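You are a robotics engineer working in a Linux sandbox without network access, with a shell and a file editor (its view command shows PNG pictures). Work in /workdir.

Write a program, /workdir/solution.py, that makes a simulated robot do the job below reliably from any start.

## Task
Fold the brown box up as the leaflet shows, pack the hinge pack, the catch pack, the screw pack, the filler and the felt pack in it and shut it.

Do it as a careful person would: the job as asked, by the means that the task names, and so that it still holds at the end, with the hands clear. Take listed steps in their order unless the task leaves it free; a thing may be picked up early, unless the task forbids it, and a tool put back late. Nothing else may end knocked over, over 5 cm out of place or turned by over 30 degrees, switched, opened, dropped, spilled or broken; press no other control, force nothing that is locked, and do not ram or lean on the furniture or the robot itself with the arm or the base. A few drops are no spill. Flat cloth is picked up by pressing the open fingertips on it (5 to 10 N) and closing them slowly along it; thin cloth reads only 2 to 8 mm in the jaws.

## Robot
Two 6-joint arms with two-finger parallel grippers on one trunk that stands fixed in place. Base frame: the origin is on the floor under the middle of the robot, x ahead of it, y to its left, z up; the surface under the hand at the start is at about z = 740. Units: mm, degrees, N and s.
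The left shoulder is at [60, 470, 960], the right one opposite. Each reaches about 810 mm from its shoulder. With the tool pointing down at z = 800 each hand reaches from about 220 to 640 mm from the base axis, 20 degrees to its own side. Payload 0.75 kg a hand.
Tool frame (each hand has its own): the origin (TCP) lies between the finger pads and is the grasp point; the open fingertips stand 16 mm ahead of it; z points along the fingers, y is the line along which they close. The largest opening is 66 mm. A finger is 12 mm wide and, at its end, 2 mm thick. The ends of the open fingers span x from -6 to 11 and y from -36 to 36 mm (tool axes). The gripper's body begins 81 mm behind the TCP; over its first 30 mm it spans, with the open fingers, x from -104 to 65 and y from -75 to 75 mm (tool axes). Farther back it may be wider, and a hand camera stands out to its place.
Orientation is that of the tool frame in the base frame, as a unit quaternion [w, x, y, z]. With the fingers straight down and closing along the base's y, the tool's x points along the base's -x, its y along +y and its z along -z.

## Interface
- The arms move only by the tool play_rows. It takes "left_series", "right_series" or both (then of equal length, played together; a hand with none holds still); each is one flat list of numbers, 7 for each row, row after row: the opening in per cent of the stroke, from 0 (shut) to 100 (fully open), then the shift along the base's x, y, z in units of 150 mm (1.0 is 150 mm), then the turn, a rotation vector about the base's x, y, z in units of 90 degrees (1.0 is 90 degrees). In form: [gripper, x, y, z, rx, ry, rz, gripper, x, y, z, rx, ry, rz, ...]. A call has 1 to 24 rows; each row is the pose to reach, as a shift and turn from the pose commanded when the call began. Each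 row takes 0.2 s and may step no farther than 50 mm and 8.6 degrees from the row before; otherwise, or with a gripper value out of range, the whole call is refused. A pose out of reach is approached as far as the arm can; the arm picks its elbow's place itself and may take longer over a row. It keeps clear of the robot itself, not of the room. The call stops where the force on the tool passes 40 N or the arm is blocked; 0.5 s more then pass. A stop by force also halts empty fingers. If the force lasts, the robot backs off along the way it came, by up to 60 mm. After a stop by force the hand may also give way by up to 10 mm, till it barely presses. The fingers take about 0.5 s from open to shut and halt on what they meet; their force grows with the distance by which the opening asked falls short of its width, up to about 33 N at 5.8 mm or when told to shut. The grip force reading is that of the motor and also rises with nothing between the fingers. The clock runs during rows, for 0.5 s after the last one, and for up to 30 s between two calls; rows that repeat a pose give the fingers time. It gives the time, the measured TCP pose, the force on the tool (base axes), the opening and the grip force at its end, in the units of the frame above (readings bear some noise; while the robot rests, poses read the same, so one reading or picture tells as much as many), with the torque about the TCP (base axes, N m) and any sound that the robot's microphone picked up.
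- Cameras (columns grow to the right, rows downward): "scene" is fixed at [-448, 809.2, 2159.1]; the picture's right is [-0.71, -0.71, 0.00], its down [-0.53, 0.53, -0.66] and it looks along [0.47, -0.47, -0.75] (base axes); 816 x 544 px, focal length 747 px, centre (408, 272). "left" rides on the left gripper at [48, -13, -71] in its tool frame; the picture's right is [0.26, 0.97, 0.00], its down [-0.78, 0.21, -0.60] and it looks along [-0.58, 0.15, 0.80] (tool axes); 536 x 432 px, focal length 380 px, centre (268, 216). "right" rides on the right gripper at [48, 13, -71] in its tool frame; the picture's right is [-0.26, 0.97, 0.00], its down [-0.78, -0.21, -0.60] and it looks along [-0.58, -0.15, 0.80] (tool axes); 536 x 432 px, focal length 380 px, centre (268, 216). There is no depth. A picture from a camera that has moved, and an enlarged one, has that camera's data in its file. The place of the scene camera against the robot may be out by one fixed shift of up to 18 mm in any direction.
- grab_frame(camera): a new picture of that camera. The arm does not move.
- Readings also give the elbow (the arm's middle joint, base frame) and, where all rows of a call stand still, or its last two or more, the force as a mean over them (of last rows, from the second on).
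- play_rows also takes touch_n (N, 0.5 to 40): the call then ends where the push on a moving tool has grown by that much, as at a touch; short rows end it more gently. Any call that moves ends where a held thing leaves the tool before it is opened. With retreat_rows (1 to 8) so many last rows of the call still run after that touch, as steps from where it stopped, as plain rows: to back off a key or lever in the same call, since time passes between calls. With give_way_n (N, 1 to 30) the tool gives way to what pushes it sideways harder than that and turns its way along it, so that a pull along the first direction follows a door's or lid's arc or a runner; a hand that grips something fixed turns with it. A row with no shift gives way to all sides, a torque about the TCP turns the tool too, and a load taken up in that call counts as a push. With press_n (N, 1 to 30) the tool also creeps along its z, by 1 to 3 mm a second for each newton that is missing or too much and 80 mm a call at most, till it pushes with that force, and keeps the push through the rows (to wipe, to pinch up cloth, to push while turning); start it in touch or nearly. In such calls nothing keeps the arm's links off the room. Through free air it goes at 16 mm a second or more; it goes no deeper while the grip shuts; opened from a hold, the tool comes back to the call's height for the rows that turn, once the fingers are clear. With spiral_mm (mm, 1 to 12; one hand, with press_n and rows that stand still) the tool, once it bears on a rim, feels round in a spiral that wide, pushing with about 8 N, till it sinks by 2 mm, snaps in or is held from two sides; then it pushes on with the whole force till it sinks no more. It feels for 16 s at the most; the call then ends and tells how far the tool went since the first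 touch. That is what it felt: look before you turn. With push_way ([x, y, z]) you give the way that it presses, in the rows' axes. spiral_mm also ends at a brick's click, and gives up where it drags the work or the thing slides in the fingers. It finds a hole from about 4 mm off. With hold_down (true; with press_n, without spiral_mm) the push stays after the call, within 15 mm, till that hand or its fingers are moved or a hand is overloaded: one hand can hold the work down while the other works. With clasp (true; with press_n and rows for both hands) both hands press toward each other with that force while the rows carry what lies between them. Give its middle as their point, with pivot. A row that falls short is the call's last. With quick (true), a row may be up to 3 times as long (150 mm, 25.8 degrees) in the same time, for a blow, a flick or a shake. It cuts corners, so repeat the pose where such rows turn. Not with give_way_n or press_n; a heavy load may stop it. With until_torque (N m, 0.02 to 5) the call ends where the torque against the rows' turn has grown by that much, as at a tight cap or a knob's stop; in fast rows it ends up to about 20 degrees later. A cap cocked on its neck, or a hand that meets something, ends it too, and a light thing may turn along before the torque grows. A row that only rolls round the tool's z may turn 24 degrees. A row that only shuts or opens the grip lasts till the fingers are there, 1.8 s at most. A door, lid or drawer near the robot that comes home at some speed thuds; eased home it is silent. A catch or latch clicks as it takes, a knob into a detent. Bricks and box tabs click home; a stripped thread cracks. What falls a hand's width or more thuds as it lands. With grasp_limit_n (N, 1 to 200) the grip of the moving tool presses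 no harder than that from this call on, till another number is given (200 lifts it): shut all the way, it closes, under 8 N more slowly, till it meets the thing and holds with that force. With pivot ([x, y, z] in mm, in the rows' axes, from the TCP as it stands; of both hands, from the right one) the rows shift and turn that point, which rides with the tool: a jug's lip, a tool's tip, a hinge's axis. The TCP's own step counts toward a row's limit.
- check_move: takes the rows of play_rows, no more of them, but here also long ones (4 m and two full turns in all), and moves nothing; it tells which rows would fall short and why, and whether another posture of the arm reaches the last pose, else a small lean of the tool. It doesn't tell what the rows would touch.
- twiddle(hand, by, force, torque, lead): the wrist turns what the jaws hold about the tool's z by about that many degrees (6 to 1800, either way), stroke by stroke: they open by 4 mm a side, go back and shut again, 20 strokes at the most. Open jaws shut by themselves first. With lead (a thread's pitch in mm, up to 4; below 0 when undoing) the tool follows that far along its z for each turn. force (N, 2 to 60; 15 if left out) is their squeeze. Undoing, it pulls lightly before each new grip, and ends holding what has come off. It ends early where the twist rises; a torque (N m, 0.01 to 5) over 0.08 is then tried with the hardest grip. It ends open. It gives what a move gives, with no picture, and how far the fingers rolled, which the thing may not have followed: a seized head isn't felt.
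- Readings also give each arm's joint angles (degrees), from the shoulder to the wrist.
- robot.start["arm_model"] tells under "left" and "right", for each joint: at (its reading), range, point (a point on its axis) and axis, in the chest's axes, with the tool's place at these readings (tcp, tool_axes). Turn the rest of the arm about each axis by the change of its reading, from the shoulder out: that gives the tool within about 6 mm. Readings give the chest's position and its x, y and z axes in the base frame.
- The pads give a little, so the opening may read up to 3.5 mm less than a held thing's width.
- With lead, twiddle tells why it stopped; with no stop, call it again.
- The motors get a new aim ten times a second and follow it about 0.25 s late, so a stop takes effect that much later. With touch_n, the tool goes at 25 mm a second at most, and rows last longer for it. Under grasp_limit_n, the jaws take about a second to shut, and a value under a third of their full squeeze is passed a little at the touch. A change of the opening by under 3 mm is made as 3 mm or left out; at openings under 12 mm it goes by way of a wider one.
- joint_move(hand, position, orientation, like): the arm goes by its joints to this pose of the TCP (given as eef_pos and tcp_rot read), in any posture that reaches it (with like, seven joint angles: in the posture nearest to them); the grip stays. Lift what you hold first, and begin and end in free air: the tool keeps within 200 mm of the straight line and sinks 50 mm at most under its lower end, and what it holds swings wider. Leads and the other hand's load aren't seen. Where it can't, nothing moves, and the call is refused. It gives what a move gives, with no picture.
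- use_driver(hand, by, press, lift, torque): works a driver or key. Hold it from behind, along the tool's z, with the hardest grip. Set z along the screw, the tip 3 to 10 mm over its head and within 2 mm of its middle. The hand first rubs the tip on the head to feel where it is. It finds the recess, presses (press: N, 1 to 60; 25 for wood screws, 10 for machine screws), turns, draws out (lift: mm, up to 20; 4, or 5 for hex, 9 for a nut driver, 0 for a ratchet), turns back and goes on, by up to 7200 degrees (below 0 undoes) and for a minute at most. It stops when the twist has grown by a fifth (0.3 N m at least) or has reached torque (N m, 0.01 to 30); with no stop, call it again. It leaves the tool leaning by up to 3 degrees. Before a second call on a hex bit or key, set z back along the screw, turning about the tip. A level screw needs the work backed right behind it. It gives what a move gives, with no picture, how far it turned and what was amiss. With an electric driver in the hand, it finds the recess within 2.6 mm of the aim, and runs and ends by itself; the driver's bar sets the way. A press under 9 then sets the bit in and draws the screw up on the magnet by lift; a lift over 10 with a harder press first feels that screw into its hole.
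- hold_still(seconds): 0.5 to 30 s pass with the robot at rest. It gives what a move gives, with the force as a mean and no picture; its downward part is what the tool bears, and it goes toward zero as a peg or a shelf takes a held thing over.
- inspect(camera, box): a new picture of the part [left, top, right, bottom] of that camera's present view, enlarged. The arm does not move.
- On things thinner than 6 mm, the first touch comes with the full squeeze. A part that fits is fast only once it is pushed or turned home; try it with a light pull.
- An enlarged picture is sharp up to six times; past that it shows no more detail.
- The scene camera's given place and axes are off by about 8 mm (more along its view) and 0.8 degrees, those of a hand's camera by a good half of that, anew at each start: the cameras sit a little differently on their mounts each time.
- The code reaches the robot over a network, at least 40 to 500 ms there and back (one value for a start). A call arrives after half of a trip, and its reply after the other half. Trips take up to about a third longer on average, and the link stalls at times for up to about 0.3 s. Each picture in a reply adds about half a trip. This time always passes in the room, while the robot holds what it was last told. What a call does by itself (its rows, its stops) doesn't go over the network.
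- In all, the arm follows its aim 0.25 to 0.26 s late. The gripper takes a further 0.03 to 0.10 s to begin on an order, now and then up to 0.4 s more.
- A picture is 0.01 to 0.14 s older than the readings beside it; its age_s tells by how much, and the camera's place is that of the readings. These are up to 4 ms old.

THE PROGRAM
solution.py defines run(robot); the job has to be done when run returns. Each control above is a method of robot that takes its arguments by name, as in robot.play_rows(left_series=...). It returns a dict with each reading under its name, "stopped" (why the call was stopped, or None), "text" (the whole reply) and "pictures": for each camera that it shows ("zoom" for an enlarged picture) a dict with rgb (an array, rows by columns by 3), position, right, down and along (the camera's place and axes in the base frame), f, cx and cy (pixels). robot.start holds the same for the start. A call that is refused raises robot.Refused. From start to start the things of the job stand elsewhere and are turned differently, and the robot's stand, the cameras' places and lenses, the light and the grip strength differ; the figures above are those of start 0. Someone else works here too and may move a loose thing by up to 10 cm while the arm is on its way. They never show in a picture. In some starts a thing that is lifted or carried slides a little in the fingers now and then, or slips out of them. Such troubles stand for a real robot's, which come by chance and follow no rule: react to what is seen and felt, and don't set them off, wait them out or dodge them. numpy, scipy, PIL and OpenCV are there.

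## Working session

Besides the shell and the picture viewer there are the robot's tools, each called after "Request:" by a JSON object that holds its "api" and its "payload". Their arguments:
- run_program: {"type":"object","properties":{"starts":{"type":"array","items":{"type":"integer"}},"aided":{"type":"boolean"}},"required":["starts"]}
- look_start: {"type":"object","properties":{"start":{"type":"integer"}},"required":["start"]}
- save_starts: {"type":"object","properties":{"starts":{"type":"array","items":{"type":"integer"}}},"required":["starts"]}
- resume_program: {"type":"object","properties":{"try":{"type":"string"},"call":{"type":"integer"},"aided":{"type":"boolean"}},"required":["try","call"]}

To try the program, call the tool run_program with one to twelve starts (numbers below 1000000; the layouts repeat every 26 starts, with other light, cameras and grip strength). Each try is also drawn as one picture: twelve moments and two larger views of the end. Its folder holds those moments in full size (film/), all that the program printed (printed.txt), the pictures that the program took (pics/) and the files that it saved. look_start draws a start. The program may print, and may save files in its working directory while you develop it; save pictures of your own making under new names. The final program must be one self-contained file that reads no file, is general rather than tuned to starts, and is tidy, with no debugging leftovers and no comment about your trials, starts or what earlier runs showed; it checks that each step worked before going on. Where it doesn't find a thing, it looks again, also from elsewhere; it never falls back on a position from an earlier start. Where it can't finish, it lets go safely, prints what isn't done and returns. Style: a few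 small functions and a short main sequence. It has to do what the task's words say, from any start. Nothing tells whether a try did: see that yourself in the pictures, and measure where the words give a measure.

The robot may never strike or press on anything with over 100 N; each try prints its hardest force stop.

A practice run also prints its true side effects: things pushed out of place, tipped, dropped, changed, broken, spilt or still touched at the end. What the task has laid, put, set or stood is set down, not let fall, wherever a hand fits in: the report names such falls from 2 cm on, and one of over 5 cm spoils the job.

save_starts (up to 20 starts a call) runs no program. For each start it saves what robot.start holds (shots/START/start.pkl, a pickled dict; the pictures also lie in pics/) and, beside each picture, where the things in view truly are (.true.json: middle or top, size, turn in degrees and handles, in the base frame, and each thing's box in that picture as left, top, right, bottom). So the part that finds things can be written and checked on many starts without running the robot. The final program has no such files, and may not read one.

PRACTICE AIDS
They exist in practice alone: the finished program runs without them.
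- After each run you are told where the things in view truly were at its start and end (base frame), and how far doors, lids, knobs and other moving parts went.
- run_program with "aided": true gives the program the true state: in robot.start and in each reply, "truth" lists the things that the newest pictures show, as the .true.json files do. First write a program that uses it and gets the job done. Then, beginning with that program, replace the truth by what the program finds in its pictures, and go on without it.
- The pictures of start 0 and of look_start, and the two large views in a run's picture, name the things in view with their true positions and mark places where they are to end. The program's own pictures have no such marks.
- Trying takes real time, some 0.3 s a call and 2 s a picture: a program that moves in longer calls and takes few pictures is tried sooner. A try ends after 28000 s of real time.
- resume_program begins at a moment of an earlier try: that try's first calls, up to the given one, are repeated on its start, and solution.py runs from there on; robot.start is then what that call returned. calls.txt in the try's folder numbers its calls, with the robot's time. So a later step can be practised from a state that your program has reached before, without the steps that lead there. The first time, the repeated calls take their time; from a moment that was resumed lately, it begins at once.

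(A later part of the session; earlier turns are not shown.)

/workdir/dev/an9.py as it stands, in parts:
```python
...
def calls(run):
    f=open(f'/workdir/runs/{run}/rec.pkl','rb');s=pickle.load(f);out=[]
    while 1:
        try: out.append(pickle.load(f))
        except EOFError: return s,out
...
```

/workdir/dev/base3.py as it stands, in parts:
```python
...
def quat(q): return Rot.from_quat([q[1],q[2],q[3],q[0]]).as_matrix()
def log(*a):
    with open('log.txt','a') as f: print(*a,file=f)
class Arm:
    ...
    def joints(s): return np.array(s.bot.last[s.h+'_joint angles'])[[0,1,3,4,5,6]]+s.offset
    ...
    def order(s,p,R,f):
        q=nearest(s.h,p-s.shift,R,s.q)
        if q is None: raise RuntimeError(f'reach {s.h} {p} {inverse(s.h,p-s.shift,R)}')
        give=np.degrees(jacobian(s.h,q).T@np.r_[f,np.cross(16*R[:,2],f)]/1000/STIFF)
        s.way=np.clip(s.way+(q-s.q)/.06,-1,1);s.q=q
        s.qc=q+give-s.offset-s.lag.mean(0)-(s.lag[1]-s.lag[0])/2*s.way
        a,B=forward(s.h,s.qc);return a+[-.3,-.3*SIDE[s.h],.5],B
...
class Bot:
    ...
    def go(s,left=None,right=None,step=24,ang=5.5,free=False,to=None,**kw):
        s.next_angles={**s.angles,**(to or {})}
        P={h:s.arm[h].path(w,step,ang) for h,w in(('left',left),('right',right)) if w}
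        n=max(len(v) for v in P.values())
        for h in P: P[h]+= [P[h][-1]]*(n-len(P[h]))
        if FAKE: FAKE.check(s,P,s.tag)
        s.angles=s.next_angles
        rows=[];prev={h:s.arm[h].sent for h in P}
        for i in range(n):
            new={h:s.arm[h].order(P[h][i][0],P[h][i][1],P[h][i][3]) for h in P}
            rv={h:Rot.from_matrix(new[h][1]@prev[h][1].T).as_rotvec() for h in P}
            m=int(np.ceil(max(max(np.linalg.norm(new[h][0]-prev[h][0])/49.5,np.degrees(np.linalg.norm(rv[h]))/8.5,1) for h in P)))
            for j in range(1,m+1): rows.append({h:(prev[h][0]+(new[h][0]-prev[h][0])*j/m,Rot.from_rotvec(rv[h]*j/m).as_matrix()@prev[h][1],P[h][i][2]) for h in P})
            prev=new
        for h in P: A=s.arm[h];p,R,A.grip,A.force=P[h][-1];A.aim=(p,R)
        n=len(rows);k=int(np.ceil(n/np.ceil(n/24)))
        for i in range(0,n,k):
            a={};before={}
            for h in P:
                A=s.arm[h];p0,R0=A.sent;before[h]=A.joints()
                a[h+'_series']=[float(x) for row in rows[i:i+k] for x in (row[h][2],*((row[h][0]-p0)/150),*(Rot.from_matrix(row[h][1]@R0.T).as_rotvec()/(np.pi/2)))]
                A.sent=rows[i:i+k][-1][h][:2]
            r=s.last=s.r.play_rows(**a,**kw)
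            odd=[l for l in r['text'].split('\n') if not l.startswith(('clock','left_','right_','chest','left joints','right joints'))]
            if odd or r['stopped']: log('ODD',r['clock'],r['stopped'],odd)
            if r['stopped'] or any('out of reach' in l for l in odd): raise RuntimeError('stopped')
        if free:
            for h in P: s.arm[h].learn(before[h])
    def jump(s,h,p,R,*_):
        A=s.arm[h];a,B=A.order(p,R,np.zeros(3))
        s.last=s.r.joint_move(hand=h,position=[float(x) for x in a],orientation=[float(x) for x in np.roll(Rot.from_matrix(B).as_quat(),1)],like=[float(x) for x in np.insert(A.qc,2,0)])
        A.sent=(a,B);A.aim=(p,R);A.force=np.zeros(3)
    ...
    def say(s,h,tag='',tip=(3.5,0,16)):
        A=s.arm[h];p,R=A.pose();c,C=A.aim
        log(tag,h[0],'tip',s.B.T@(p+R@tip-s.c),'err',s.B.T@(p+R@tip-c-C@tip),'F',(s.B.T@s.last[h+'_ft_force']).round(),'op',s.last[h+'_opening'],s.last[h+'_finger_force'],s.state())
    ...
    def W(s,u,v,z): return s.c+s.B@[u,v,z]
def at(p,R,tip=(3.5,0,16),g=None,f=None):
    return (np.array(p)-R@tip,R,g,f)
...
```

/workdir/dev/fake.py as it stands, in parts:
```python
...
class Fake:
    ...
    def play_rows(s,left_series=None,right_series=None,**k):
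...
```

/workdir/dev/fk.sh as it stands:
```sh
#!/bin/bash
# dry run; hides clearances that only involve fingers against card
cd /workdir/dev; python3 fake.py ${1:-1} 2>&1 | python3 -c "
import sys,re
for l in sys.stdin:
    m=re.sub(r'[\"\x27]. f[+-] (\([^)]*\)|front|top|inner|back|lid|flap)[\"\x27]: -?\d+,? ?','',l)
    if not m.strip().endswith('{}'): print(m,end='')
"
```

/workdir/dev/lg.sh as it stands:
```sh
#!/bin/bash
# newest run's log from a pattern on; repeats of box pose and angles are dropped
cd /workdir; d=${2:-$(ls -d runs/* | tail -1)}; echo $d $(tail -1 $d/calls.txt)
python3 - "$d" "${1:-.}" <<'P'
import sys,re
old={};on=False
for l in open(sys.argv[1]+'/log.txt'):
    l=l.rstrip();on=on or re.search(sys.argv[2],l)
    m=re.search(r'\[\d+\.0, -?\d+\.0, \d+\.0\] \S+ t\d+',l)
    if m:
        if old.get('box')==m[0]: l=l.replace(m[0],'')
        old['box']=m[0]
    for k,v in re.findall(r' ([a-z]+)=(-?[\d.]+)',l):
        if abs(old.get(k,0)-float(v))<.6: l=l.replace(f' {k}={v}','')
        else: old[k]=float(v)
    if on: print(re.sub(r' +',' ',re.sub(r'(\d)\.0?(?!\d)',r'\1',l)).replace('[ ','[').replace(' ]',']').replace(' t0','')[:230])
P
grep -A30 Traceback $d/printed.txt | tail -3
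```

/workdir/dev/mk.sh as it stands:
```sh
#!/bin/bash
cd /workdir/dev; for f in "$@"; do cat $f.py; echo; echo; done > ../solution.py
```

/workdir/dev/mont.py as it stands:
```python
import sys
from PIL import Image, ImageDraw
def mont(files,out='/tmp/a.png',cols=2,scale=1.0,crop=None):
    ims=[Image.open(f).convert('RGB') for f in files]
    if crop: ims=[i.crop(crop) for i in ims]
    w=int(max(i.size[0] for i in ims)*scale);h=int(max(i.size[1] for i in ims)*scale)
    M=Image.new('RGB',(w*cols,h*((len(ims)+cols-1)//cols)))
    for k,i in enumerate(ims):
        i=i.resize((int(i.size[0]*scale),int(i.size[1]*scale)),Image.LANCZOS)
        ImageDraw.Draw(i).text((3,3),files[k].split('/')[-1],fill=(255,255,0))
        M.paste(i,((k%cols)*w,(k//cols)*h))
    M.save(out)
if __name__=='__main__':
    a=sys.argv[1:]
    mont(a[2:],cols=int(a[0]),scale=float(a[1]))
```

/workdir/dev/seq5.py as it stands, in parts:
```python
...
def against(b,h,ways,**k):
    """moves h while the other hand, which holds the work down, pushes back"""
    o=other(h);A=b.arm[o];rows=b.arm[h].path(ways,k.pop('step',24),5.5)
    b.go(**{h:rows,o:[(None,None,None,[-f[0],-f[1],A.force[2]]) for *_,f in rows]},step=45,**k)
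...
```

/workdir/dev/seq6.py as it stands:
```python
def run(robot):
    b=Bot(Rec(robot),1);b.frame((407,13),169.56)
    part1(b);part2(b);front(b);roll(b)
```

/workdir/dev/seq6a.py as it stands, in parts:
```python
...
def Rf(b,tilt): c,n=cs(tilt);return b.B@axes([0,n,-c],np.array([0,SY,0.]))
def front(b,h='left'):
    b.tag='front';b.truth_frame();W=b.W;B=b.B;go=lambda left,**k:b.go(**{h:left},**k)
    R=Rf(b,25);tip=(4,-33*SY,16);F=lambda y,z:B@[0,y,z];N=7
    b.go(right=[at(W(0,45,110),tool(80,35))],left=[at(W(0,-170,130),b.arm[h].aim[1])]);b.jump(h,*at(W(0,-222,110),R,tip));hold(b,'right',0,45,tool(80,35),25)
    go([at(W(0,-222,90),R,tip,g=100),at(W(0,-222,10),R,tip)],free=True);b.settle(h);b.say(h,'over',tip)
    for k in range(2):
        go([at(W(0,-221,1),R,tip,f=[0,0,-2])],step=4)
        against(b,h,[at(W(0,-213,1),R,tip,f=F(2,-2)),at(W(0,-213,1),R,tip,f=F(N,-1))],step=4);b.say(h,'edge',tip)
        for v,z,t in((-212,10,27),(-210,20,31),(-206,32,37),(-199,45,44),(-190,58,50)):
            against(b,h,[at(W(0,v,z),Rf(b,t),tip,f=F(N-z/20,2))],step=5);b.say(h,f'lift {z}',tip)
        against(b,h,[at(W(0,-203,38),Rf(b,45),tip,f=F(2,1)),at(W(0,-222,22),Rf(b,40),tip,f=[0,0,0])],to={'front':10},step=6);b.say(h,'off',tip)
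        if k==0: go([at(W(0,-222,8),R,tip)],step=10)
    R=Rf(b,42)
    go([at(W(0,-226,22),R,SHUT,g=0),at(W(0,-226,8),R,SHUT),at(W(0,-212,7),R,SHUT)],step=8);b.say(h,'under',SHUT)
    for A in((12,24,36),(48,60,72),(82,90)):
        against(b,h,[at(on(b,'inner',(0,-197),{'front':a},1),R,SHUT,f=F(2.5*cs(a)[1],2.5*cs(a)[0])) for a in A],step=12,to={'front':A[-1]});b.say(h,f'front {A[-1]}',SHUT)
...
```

```bash
cd /workdir; grep -E "^(back|pinched|45|90|top|held|left)" runs/025_start1/log.txt | tail -29 | sed -E 's/^(\w+ \w).* t[0-9]+ /\1 /' | sed -E 's/ [lr][fb]e=[-0-9.]+//g' | paste -sd'|'; grep -n "" runs/025_start1/calls.txt | sed -n '128,142p' | cut -d: -f2 | paste -sd'|'
```

```text
back r ls=87.2 rs=92.6|pinched l ls=85.6|45 r ls=85.8|90 r ls=85.8|top r ls=85.8 rs=92.5|held r ls=85.8 rs=92.5|back r ls=85.7|left r ls=84.9|pinched l rs=84.7|45 r rs=84.6|90 r rs=84.6|top r rs=84.6 ls=84.9|held r rs=84.6 ls=84.9|back r rs=84.6|left r rs=84.7|pinched r rs=84.8 ls=84.9|45 l rs=84.7|90 l rs=84.8|top l rs=84.7 ls=84.9|held l rs=84.6 ls=84.9|back l rs=84.6|left l rs=84.6|pinched r ls=84.7 rs=84.6|45 l ls=84.5|90 l ls=84.4|top l ls=84.3 rs=84.6|held l ls=84.3 rs=84.6|back l ls=84.3|left l ls=84.5
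128 272.2 s play_rows|129 273.6 s play_rows|130 275.9 s play_rows|131 277.2 s play_rows|132 278.3 s play_rows|133 279.7 s play_rows|134 280.8 s play_rows|135 282.0 s play_rows|136 283.3 s play_rows|137 284.8 s play_rows|138 286.2 s play_rows|139 288.4 s play_rows|140 290.9 s play_rows|141 292.8 s play_rows|142 294.6 s play_rows
```

```bash
cd /workdir
cd dev; python3 - <<'E'
s=open('seq6a.py').read()
s=s.replace("""    R=Rf(b,42)
""","""    R=Rf(b,10);N=12
    go([at(W(0,-222,8),R,tip)],step=10)
    go([at(W(0,-221,.5),R,tip,f=[0,0,-2])],step=4)
    against(b,h,[at(W(0,-213,.5),R,tip,f=F(2,-2)),at(W(0,-213,.5),R,tip,f=F(N,-1))],step=4);b.say(h,'edge3',tip)
    for v,z,t,n in((-212.5,10,16,12),(-211,20,24,12),(-207,32,33,11),(-200,45,42,9),(-190,58,48,6)):
        against(b,h,[at(W(0,v,z),Rf(b,t),tip,f=F(n,3.5-n*z/120))],step=5);b.say(h,f'lift {z}',tip)
    against(b,h,[at(W(0,-203,38),Rf(b,45),tip,f=F(2,1)),at(W(0,-222,22),Rf(b,40),tip,f=[0,0,0])],to={'front':10},step=6);b.say(h,'off',tip)
    R=Rf(b,42)
""")
open('seq6a.py','w').write(s)
E
sed -i "s/Rec(robot)/Rec(robot,None if FAKE else '025_start1',139)/" seq6.py; ./mk.sh kin box base3 rec seq5 seq6a seq6; ./fk.sh 1 | tail -4
```

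```text
86 ear1-1 {'l rail platform': 3, }
141 roll {'hands': 5}
142 roll {'hands': 7}
fake ok 314.20000000000016 147
```

Request:
{"api": "resume_program", "payload": {"try": "025_start1", "call": 139, "aided": true}}

```text
start 1: the program crashed; ended at 323 s after 20 calls; force stops 0; side effects: fit box is still touched; fit box front is still touched; fit box inner is still touched; picture: runs/026_start1/film.png
truly, at the start (base frame, mm): brown box middle [407.0, 13.0, 741.0], turned 170.0 degrees; hinge pack middle [354.0, 287.0, 750.0], turned 129.0 degrees; brown box inside top [407.0, 12.0, 743.0], turned 170.0 degrees; catch pack middle [364.0, -473.0, 750.0], turned -135.0 degrees; screw pack middle [477.0, 304.0, 750.0], turned -156.0 degrees; filler middle [455.0, -459.0, 750.0], turned 169.0 degrees; felt pack middle [325.0, -393.0, 749.0], turned 177.0 degrees; brown box lid middle [361.0, -234.0, 741.0], turned to 0.0 degrees (shut 90.0, open 0.0); brown box right side middle [281.0, 37.0, 741.0], turned to 0.0 degrees (shut 90.0, open 0.0); brown box right lid wing middle [245.0, -216.0, 741.0], turned to 0.0 degrees (shut 90.0, open 0.0); brown box right front ear middle [304.0, 162.0, 741.0], turned to -0.0 degrees (shut 90.0, open 0.0); brown box back wall middle [384.0, -113.0, 741.0], turned to -0.0 degrees (shut 90.0, open 0.0); brown box lid flap middle [340.0, -350.0, 741.0], turned to 0.0 degrees (shut 90.0, open 0.0); brown box left lid wing middle [477.0, -259.0, 741.0], turned to 0.0 degrees (shut 90.0, open 0.0); brown box right back ear middle [258.0, -89.0, 741.0], turned to 0.0 degrees (shut 90.0, open 0.0); brown box front wall middle [430.0, 139.0, 741.0], turned to -0.0 degrees (shut 90.0, open 0.0)
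truly, at the end (base frame, mm): brown box middle [416.0, 1.0, 741.0], turned 176.0 degrees; hinge pack middle [354.0, 287.0, 750.0], turned 129.0 degrees; brown box inside top [416.0, -1.0, 743.0], turned 176.0 degrees; catch pack middle [364.0, -473.0, 750.0], turned -135.0 degrees; screw pack middle [477.0, 304.0, 750.0], turned -156.0 degrees; filler middle [455.0, -459.0, 750.0], turned 169.0 degrees; felt pack middle [328.0, -409.0, 749.0], turned 176.0 degrees; brown box inner wall middle [421.0, 84.0, 773.0], turned to 76.8 degrees (shut 90.0, open 0.0); brown box wall top middle [422.0, 99.0, 795.0], turned to 76.5 degrees (shut 90.0, open 0.0); brown box front wall middle [423.0, 102.0, 768.0], turned to 89.8 degrees (shut 90.0, open 0.0); brown box left front ear middle [495.0, 94.0, 769.0], turned to 90.5 degrees (shut 90.0, open 0.0); brown box right front ear middle [350.0, 104.0, 769.0], turned to 90.0 degrees (shut 90.0, open 0.0); brown box back wall middle [407.0, -127.0, 742.0], turned to 0.2 degrees (shut 90.0, open 0.0); brown box left back ear middle [482.0, -103.0, 769.0], turned to 87.9 degrees (shut 90.0, open 0.0); brown box right back ear middle [336.0, -95.0, 769.0], turned to 85.6 degrees (shut 90.0, open 0.0); brown box left side middle [518.0, -6.0, 768.0], turned to 88.4 degrees (shut 90.0, open 0.0)
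truly, parts that move: brown box lid turns from 90 (shut) to 0 (open) degrees: 0 at the start, 0 to 0.2 on the way, 0 at the end; brown box right side turns from 90 (shut) to 0 (open) degrees: 0 at the start, 0 to 155.7 on the way, 84.6 at the end; brown box right lid wing turns from 90 (shut) to 0 (open) degrees: 0 at the start, 0 to 0.2 on the way, 0.2 at the end; brown box right front ear turns from 90 (shut) to 0 (open) degrees: -0 at the start, -61.5 to 140.7 on the way, 90 at the end; brown box back wall turns from 90 (shut) to 0 (open) degrees: -0 at the start, -0.4 to 0.2 on the way, 0.2 at the end; brown box lid flap turns from 90 (shut) to 0 (open) degrees: 0 at the start, 0 to 0 on the way, 0 at the end; brown box left lid wing turns from 90 (shut) to 0 (open) degrees: 0 at the start, 0 to 0.2 on the way, 0.2 at the end; brown box right back ear turns from 90 (shut) to 0 (open) degrees: 0 at the start, -61.5 to 145 on the way, 85.6 at the end
Traceback (most recent call last):
  File "solution.py", line 380, in run
    part1(b);part2(b);front(b);roll(b)
                               ~~~~^^^
  File "solution.py", line 371, in roll
    against(b,h,ways,step=8,to=ang);b.say(h,f'roll {psi}',SHUT)
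    ~~~~~~~^^^^^^^^^^^^^^^^^^^^^^^^
  File "solution.py", line 267, in against
    b.go(**{h:rows,o:[(None,None,None,[-f[0],-f[1],A.force[2]]) for *_,f in rows]},step=45,**k)
    ~~~~^^^^^^^^^^^^^^^^^^^^^^^^^^^^^^^^^^^^^^^^^^^^^^^^^^^^^^^^^^^^^^^^^^^^^^^^^^^^^^^^^^^^^^^
  File "solution.py", line 185, in go
    if r['stopped'] or any('out of reach' in l for l in odd): raise RuntimeError('stopped')
                                                              ^^^^^^^^^^^^^^^^^^^^^^^^^^^^^
RuntimeError: stopped
```

```bash
cd /workdir; dev/lg.sh edge3; python3 dev/mont.py 2 .8 $(ls runs/026_start1/pics/*zoom.png | tail -4)
```

```text
runs/026_start1 159 323.0 s play_rows
edge3 l tip [0.5 -212.9 1.5] err [0.5 0.1 1] F [4 -10 7] op 65.9 0.4 
lift 10 l tip [0.4 -212.5 9.5] err [0.4 -0 -0.5] F [-3 -6 -3] op 65.9 0.3 iw=1.4 wt=1.8 fw=3.4
lift 20 l tip [0.3 -211.3 19.6] err [0.3 -0.3 -0.4] F [-1 -5 -2] op 65.9 0.1 iw=4.2 wt=4.8 fw=5.9
lift 32 l tip [-0 -205.5 32.6] err [-0 1.5 0.6] F [-3 -3 -2] op 65.9 0.6 iw=7.2 wt=8.1 fw=11.3
lift 45 l tip [0 -198.4 45.6] err [0 1.6 0.6] F [-5 -2 -4] op 65.9 0 iw=8.7 wt=9.8 fw=17.4
lift 58 l tip [0.6 -189.9 57.8] err [0.6 0.1 -0.2] F [-4 -1 -3] op 65.9 0.1 fw=25.1
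off l tip [1.4 -223.6 21] err [1.4 -1.6 -1] F [-1 0 0] op 65.9 0.1 iw=0.9 wt=0.8 fw=7.5
under l tip [-0.3 -212.9 8.1] err [-0.3 -0.9 1.1] F [2 -0 2] op 0 23.2 
front 36 l tip [-4.9 -186.9 58.3] err [-4.9 -6.7 2.6] F [2 -8 1] op 0 22.9 [416, 1, 741] 176 iw=13.1 wt=14.2 fw=24
front 72 l tip [-1.2 -136.1 91.5] err [-1.2 -2.7 -0] F [-0 -2 -3] op 0 23.1 iw=7 wt=9.1 fw=64.1 lfe=85.3 rfe=85.5
front 90 l tip [0.4 -105.3 97.5] err [0.4 -1.3 0.5] F [3 -4 1] op 0 23.6 wt=8.4 fw=83.5 rfe=88.6 lfe=88.5
roll 30 l tip [-0.1 -91 87.3] err [-0.1 1.8 3.5] F [2 -4 6] op 25.2 0.5 iw=13.3 wt=18 fw=90.6 rfe=91.1 lfe=91.2
roll 60 l tip [0.9 -91.6 67.4] err [0.9 4 2.5] F [3 -0 6] op 62.8 1.7 wt=47.8 iw=12.5 rfe=93.2 lfe=93.9
roll 90 l tip [1 -81.1 53.4] err [1 0.3 0.5] F [5 -5 8] op 45.8 1.7 wt=74.1 iw=14 rfe=97.6 lfe=98 ls=86.5
roll 120 l tip [-0.2 -83.1 40.2] err [-0.2 -0 2.1] F [5 -7 9] op 39.9 1.8 wt=73.1 iw=46.9 lfe=94.3 rfe=94.3 ls=87.4
ODD 323 stopped in row 2 (left hand): the held thing left the tool; the commanded pose is now the measured one ['stopped in row 2 (left hand): the held thing left the tool; the commanded pose is now the measured one']
    if r['stopped'] or any('out of reach' in l for l in odd): raise RuntimeError('stopped')
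                                                              ^^^^^^^^^^^^^^^^^^^^^^^^^^^^^
RuntimeError: stopped
```

```bash
cd /workdir/dev; python3 - <<'E'
from an9 import *
s,C=calls('026_start1')
for n,k,r in C[-3:]:
    if 'text' in r and n=='play_rows': print(len(k['left_series'])//7, r['text'][:1100]);print()
E
```

```text
4 clock: 320.3
left_eef_pos: [421.9, 88.0, 798.1]
left_tcp_rot: [-0.031, 0.005, 0.999, -0.028]
left_ft_force: [-4.5, 7.6, 9.2]
left_torque: [-0.03, 0.01, -0.01]
left_opening: 39.9
left_finger_force: 1.8
left_joint angles: [44.7, 45.8, 0.0, 69.7, 5.3, 64.9, 41.8]
left_elbow: [242.1, 289.0, 1125.9]
right_eef_pos: [409.3, -46.4, 757.7]
right_tcp_rot: [0.208, -0.606, 0.741, 0.202]
right_ft_force: [1.4, -0.8, 22.6]
right_torque: [-0.02, -0.01, -0.01]
right_opening: 0.0
right_finger_force: 25.5
right_joint angles: [43.0, 43.3, 0.0, 92.1, 51.8, 27.3, -79.0]
right_elbow: [242.0, -300.2, 1137.0]
left joints allow a turn about the tool's z of: [210.0, -130.0]
right joints allow a turn about the tool's z of: [250.0, -90.0]
chest position: [-0.3, 0.1, 960.2]
chest axes: [[1.0, 0.0, 0.0005], [0.0, 1.0, -0.0001], [-0.0005, 0.0001, 1.0]]

2 clock: 323.0
left_eef_pos: [421.4, 94.3, 782.8]
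left_tcp_rot: [-0.034, 0.007, 0.999, 0.023]
left_ft_force: [0.9, 0.0, 3.6]
left_torque: [-0.03, -0.02, -0.03]
left_opening: 26.9
left_finger_force: 4.7
left_joint angles: [45.7, 49.3, 0.0, 66.1, 1.0, 69.2, 44.5]
left_elbow: [245.9, 279.0, 1109.9]
right_eef_pos: [409.2, -46.0, 757.7]
right_tcp_rot: [0.209, -0.606, 0.74, 0.203]
right_ft_force: [-2.2, -4.3, 7.1]
right_torque: [-0.1, 0.01, 0.01]
right_opening: 0.0
right_finger_force: 26.0
right_joint angles: [43.0, 43.3, 0.0, 92.1, 52.0, 27.3, -79.3]
right_elbow: [242.0, -300.2, 1137.0]
left joints allow a turn about the tool's z of: [220.0, -130.0]
right joints allow a turn about the tool's z of: [250.0, -90.0]
chest position: [-0.2, -0.1, 960.2]
chest axes: [[1.0, 0.0, 0.0003], [0.0, 1.0, 0.0001], [-0.0003, -0.0001, 1.0]]
stopped in row 2 (left hand): the held thing left the tool; the commanded pose is now the measured one
```

```bash
cd /workdir
cd dev; python3 - <<'E'
s=open('base3.py').read()
a=s.index("        rows=[];prev=");b=s.index("        if free:")
s=s[:a]+'''        rows=[{h:(*s.arm[h].order(P[h][i][0],P[h][i][1],P[h][i][3]),P[h][i][2]) for h in P} for i in range(n)]
        for h in P: A=s.arm[h];p,R,A.grip,A.force=P[h][-1];A.aim=(p,R)
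        rows=s.split(rows);k=int(np.ceil(len(rows)/np.ceil(len(rows)/24)))
        while rows:
            a={};before={};now,rows=rows[:k],rows[k:]
            for h in P:
                A=s.arm[h];p0,R0=A.sent;before[h]=A.joints()
                a[h+'_series']=[float(x) for row in now for x in (row[h][2],*((row[h][0]-p0)/150),*(Rot.from_matrix(row[h][1]@R0.T).as_rotvec()/(np.pi/2)))]
                A.sent=now[-1][h][:2]
            r=s.last=s.r.play_rows(**a,**kw)
            odd=[l for l in r['text'].split('\\n') if not l.startswith(('clock','left_','right_','chest','left joints','right joints'))]
            if odd or r['stopped']: log('ODD',r['clock'],odd)
            if r['stopped'] and 'left the tool' in r['stopped']:
                for h in P: s.arm[h].sent=(np.array(r[h+'_eef_pos']),quat(r[h+'_tcp_rot']))
                rows=s.split(now[int(r['stopped'].split()[3])-1:]+rows)
            elif r['stopped'] or any('out of reach' in l for l in odd): raise RuntimeError('stopped')
'''+s[b:]
s=s.replace("    def jump(s",'''    def split(s,old):
        rows=[];prev={h:s.arm[h].sent for h in old[0]}
        for new in old:
            rv={h:Rot.from_matrix(new[h][1]@prev[h][1].T).as_rotvec() for h in new}
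            m=int(np.ceil(max(max(np.linalg.norm(new[h][0]-prev[h][0])/49.5,np.degrees(np.linalg.norm(rv[h]))/8.5,1) for h in new)))
            for j in range(1,m+1): rows.append({h:(prev[h][0]+(new[h][0]-prev[h][0])*j/m,Rot.from_rotvec(rv[h]*j/m).as_matrix()@prev[h][1],new[h][2]) for h in new})
            prev=new
        return rows
    def jump(s''')
open('base3.py','w').write(s)
E
sed -i "s/'025_start1',139/'026_start1',159/" seq6.py; ./mk.sh kin box base3 rec seq5 seq6a seq6; ./fk.sh 1 | tail -1
```

```text
fake ok 314.20000000000016 147
```

Request:
{"api": "resume_program", "payload": {"try": "026_start1", "call": 159, "aided": true}}

```text
start 1: the program ran to its end; ended at 336 s after 9 calls; force stops 0; side effects: fit box is still touched; picture: runs/027_start1/film.png
truly, at the start (base frame, mm): brown box middle [407.0, 13.0, 741.0], turned 170.0 degrees; hinge pack middle [354.0, 287.0, 750.0], turned 129.0 degrees; brown box inside top [407.0, 12.0, 743.0], turned 170.0 degrees; catch pack middle [364.0, -473.0, 750.0], turned -135.0 degrees; screw pack middle [477.0, 304.0, 750.0], turned -156.0 degrees; filler middle [455.0, -459.0, 750.0], turned 169.0 degrees; felt pack middle [325.0, -393.0, 749.0], turned 177.0 degrees; brown box lid middle [361.0, -234.0, 741.0], turned to 0.0 degrees (shut 90.0, open 0.0); brown box right side middle [281.0, 37.0, 741.0], turned to 0.0 degrees (shut 90.0, open 0.0); brown box right lid wing middle [245.0, -216.0, 741.0], turned to 0.0 degrees (shut 90.0, open 0.0); brown box right front ear middle [304.0, 162.0, 741.0], turned to -0.0 degrees (shut 90.0, open 0.0); brown box back wall middle [384.0, -113.0, 741.0], turned to -0.0 degrees (shut 90.0, open 0.0); brown box lid flap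 middle [340.0, -350.0, 741.0], turned to 0.0 degrees (shut 90.0, open 0.0); brown box left lid wing middle [477.0, -259.0, 741.0], turned to 0.0 degrees (shut 90.0, open 0.0); brown box right back ear middle [258.0, -89.0, 741.0], turned to 0.0 degrees (shut 90.0, open 0.0); brown box front wall middle [430.0, 139.0, 741.0], turned to -0.0 degrees (shut 90.0, open 0.0)
truly, at the end (base frame, mm): brown box middle [417.0, -1.0, 741.0], turned 176.0 degrees; hinge pack middle [354.0, 287.0, 750.0], turned 129.0 degrees; brown box inside top [417.0, -3.0, 743.0], turned 176.0 degrees; catch pack middle [364.0, -473.0, 750.0], turned -135.0 degrees; screw pack middle [477.0, 304.0, 750.0], turned -156.0 degrees; filler middle [455.0, -459.0, 750.0], turned 169.0 degrees; felt pack middle [328.0, -409.0, 749.0], turned 176.0 degrees; brown box inner wall middle [425.0, 108.0, 800.0], turned to 63.3 degrees (shut 90.0, open 0.0); brown box wall top middle [427.0, 132.0, 787.0], turned to 43.2 degrees (shut 90.0, open 0.0); brown box back wall middle [407.0, -129.0, 742.0], turned to 0.1 degrees (shut 90.0, open 0.0); brown box left back ear middle [482.0, -106.0, 769.0], turned to 87.9 degrees (shut 90.0, open 0.0); brown box right back ear middle [336.0, -96.0, 769.0], turned to 85.5 degrees (shut 90.0, open 0.0); brown box front wall middle [426.0, 116.0, 762.0], turned to 51.6 degrees (shut 90.0, open 0.0); brown box left front ear middle [498.0, 93.0, 769.0], turned to 85.5 degrees (shut 90.0, open 0.0); brown box right front ear middle [352.0, 104.0, 769.0], turned to 86.0 degrees (shut 90.0, open 0.0); brown box left side middle [519.0, -9.0, 768.0], turned to 87.6 degrees (shut 90.0, open 0.0)
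truly, parts that move: brown box lid turns from 90 (shut) to 0 (open) degrees: 0 at the start, 0 to 0 on the way, 0 at the end; brown box right side turns from 90 (shut) to 0 (open) degrees: 0 at the start, 0 to 84.6 on the way, 84.6 at the end; brown box right lid wing turns from 90 (shut) to 0 (open) degrees: 0 at the start, 0 to 0 on the way, 0 at the end; brown box right front ear turns from 90 (shut) to 0 (open) degrees: -0 at the start, -0 to 97.6 on the way, 86 at the end; brown box back wall turns from 90 (shut) to 0 (open) degrees: -0 at the start, -0 to 0.4 on the way, 0.1 at the end; brown box lid flap turns from 90 (shut) to 0 (open) degrees: 0 at the start, 0 to 0 on the way, 0 at the end; brown box left lid wing turns from 90 (shut) to 0 (open) degrees: 0 at the start, 0 to 0 on the way, 0 at the end; brown box right back ear turns from 90 (shut) to 0 (open) degrees: 0 at the start, 0 to 85.6 on the way, 85.5 at the end
```

```bash
cd /workdir; dev/lg.sh "roll 120"; python3 dev/mont.py 2 .8 $(ls runs/027_start1/pics/*zoom.png | tail -2)
```

```text
runs/027_start1 168 335.7 s inspect
roll 120 l tip [-0.2 -83.1 40.2] err [-0.2 -0 2.1] F [5 -7 9] op 39.9 1.8 wt=73.1 iw=46.9 lfe=94.3 rfe=94.3 ls=87.4
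ODD 323 ['stopped in row 2 (left hand): the held thing left the tool; the commanded pose is now the measured one']
roll 150 l tip [0.4 -90.7 25.7] err [0.4 -1.3 0.1] F [1 -3 -1] op 26.7 3.7 [416, 0, 741] 176 iw=77.4 wt=76.4 fw=89.4 lfe=89.9 rfe=89.6 ls=88.4
ODD 329.2 ['stopped in row 2 (left hand): the held thing left the tool; the commanded pose is now the measured one']
ODD 330.6 ['stopped in row 1 (left hand): the held thing left the tool; the commanded pose is now the measured one']
roll 180 l tip [-2.2 -96.8 27.7] err [-2.2 1.5 8.5] F [2 -4 -3] op 8.4 29.6 [417, -1, 742] 176 iw=110.9 wt=69.1 fw=90.4
shut l tip [-2.4 -96.6 28.1] err [-2.4 1.7 8.9] F [-1 -2 0] op 8.4 29.2 
open l tip [-1.7 -94 29.2] err [-1.7 4.3 10] F [-1 5 -1] op 26.7 0.8 [417, -2, 741] 176 wt=63.5 iw=94.4 fw=88.2
up l tip [-3.9 -95 96.2] err [-3.9 3.3 7] F [-0 -0 -2] op 26.5 0.1 [417, -1, 741] 176 iw=63.3 wt=43.2 fw=51.7 lfe=85.5 rfe=86 ls=87.7
```

```bash
cd /workdir; ls; ls dev; cat dev/mk.sh; cat dev/kin.py dev/box.py
```

```text
dev
pics
runs
shots
solution.py
start0
an1.py
an2.py
an3.py
an4.py
an5.py
an6.py
an7.py
an8.py
an9.py
base.py
base2.py
base3.py
box.py
e1.py
e2.py
e3.py
e4.py
e5.py
e6.py
fake.py
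fk.sh
geo.py
geom.py
kin.py
lg.sh
mk.sh
mont.py
rec.py
rect.py
seq1.py
seq1a.py
seq2.py
seq2a.py
seq3.py
seq3a.py
seq4.py
seq5.py
seq6.py
seq6a.py
#!/bin/bash
cd /workdir/dev; for f in "$@"; do cat $f.py; echo; echo; done > ../solution.py
import numpy as np
from scipy.spatial.transform import Rotation as Rot

SIDE = {"left": -1.0, "right": 1.0}
LIMITS = np.array([[-175, 175], [-104, 70], [2, 178], [-175, 175], [-105, 126], [-175, 175]], float)


def unit(v):
    v = np.asarray(v, float)
    return v / np.linalg.norm(v)


def turn(axis, degrees):
    return Rot.from_rotvec(unit(axis) * np.radians(degrees)).as_matrix()


def ry(a):
    c, s = np.cos(np.radians(a)), np.sin(np.radians(a))
    return np.array([[c, 0, s], [0, 1, 0], [-s, 0, c]])


def rz(a):
    c, s = np.cos(np.radians(a)), np.sin(np.radians(a))
    return np.array([[c, -s, 0], [s, c, 0], [0, 0, 1]])


def forward(hand, q):
    s = SIDE[hand]
    upper = rz(s * q[0]) @ ry(q[1])
    fore = upper @ ry(q[2])
    R = fore @ rz(s * q[3]) @ ry(q[4]) @ rz(s * q[5])
    p = np.array([60, -s * 470, 960]) + upper @ [60, 0, 300] + 300 * fore[:, 2] + 200 * R[:, 2]
    return p, R


def inverse(hand, p, R, flip=False):
    s = SIDE[hand]
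    w = p - 200 * R[:, 2] - [60, -s * 470, 960]
    d, a = np.linalg.norm(w), np.hypot(60, 300)
    if d > a + 299.5:
        return None
    q0 = np.degrees(np.arctan2(w[1], w[0]))
    lean = np.degrees(np.arctan2(np.hypot(w[0], w[1]), w[2]) - np.arccos((a * a + d * d - 9e4) / (2 * a * d)))
    bend = 180 - np.degrees(np.arccos((a * a + 9e4 - d * d) / (600 * a)))
    M = (rz(q0) @ ry(lean + bend)).T @ R
    k = -1 if flip else 1
    q3 = np.degrees(np.arctan2(k * M[1, 2], k * M[0, 2]))
    q4 = k * np.degrees(np.arccos(np.clip(M[2, 2], -1, 1)))
    q5 = np.degrees(np.arctan2(k * M[2, 1], -k * M[2, 0]))
    return np.array([s * q0, lean - 11.31, bend + 11.31, s * q3, q4, s * q5])


def margin(q):
    return -99 if q is None else min((q - LIMITS[:, 0]).min(), (LIMITS[:, 1] - q).min(), q[2] - 25)


def nearest(hand, p, R, like):
    """Joint angles for a pose, in the wrist posture that lies nearest to like."""
    options = [q for q in (inverse(hand, p, R), inverse(hand, p, R, True)) if margin(q) >= 0]
    return min(options, key=lambda q: np.abs(q - like).sum()) if options else None


def tool(az, tilt, roll=0):
    """Fingers lean by tilt from straight down toward the azimuth az; roll 0 has the camera underneath."""
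    return rz(az) @ ry(180 - tilt) @ rz(roll)


def jacobian(hand, q):
    """Shift (mm) and turn (rad) of the tool for a radian of each joint."""
    p, R = forward(hand, q)
    columns = []
    for step in np.eye(6) * 1e-3:
        p1, R1 = forward(hand, q + step)
        columns.append(np.r_[p1 - p, Rot.from_matrix(R1 @ R.T).as_rotvec()] / np.radians(1e-3))
    return np.array(columns).T
def mirrored(half):
    return half + [(-u, v) for u, v in half[::-1]]


def make_panels():
    """For each panel: its parent, a point of its crease, the way it points from there, its flat outline."""
    panels = {
        "base": (None, None, None, mirrored([(101.5, -101.5), (101.5, 101.5)])),
        "front": ("base", (0, -101.5), (0, -1), mirrored([(103, -154.7), (103, -101.5)])),
        "top": ("front", (0, -154.7), (0, -1), mirrored([(99.5, -161.2), (99.5, -154.7)])),
        "inner": ("top", (0, -161.2), (0, -1), mirrored([(96.5, -213.5), (99.5, -161.2)])),
        "back": ("base", (0, 101.5), (0, 1), mirrored([(101.5, 101.5), (101.5, 154.6)])),
        "lid": ("back", (0, 154.6), (0, 1), mirrored([(97.5, 154.6), (97.5, 347.8)])),
        "flap": ("lid", (0, 347.8), (0, 1), mirrored([(92, 347.8), (80, 392)])),
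    }
    ear = [(104.5, 98.2), (153.3, 98.2), (153.3, 139), (143.5, 158.5), (104.5, 158.5)]
    wing = [(97, 161), (105, 162.5), (115, 168), (125, 179), (134, 193), (142, 210), (142, 322), (97, 339.5)]
    for s in (1, -1):
        shaped = lambda outline, t=1: [(s * u, t * v) for u, v in outline][::s * t]
        panels["side", s] = ("base", (101.5 * s, 0), (s, 0), shaped([(101.5, -100), (155, -100), (155, 100), (101.5, 100)]))
        panels["wing", s] = ("lid", (97 * s, 0), (s, 0), shaped(wing))
        for t in (1, -1):
            panels["ear", s, t] = (("side", s), (0, 98.2 * t), (0, t), shaped(ear, t))
    return panels


PANELS = make_panels()


def panel_frames(angles):
    """Turn and shift that take each panel from the flat blank's mid-plane to its place in the box's frame."""
    frames = {"base": (np.eye(3), np.array([0, 0, 1.5]))}
    for name, (parent, point, way, _) in list(PANELS.items())[1:]:
        R, t = frames[parent]
        fold, point = turn([way[1], -way[0], 0], angles.get(name, 0)), np.array([*point, 0])
        frames[name] = (R @ fold, t + R @ (point - fold @ point))
    return frames
```

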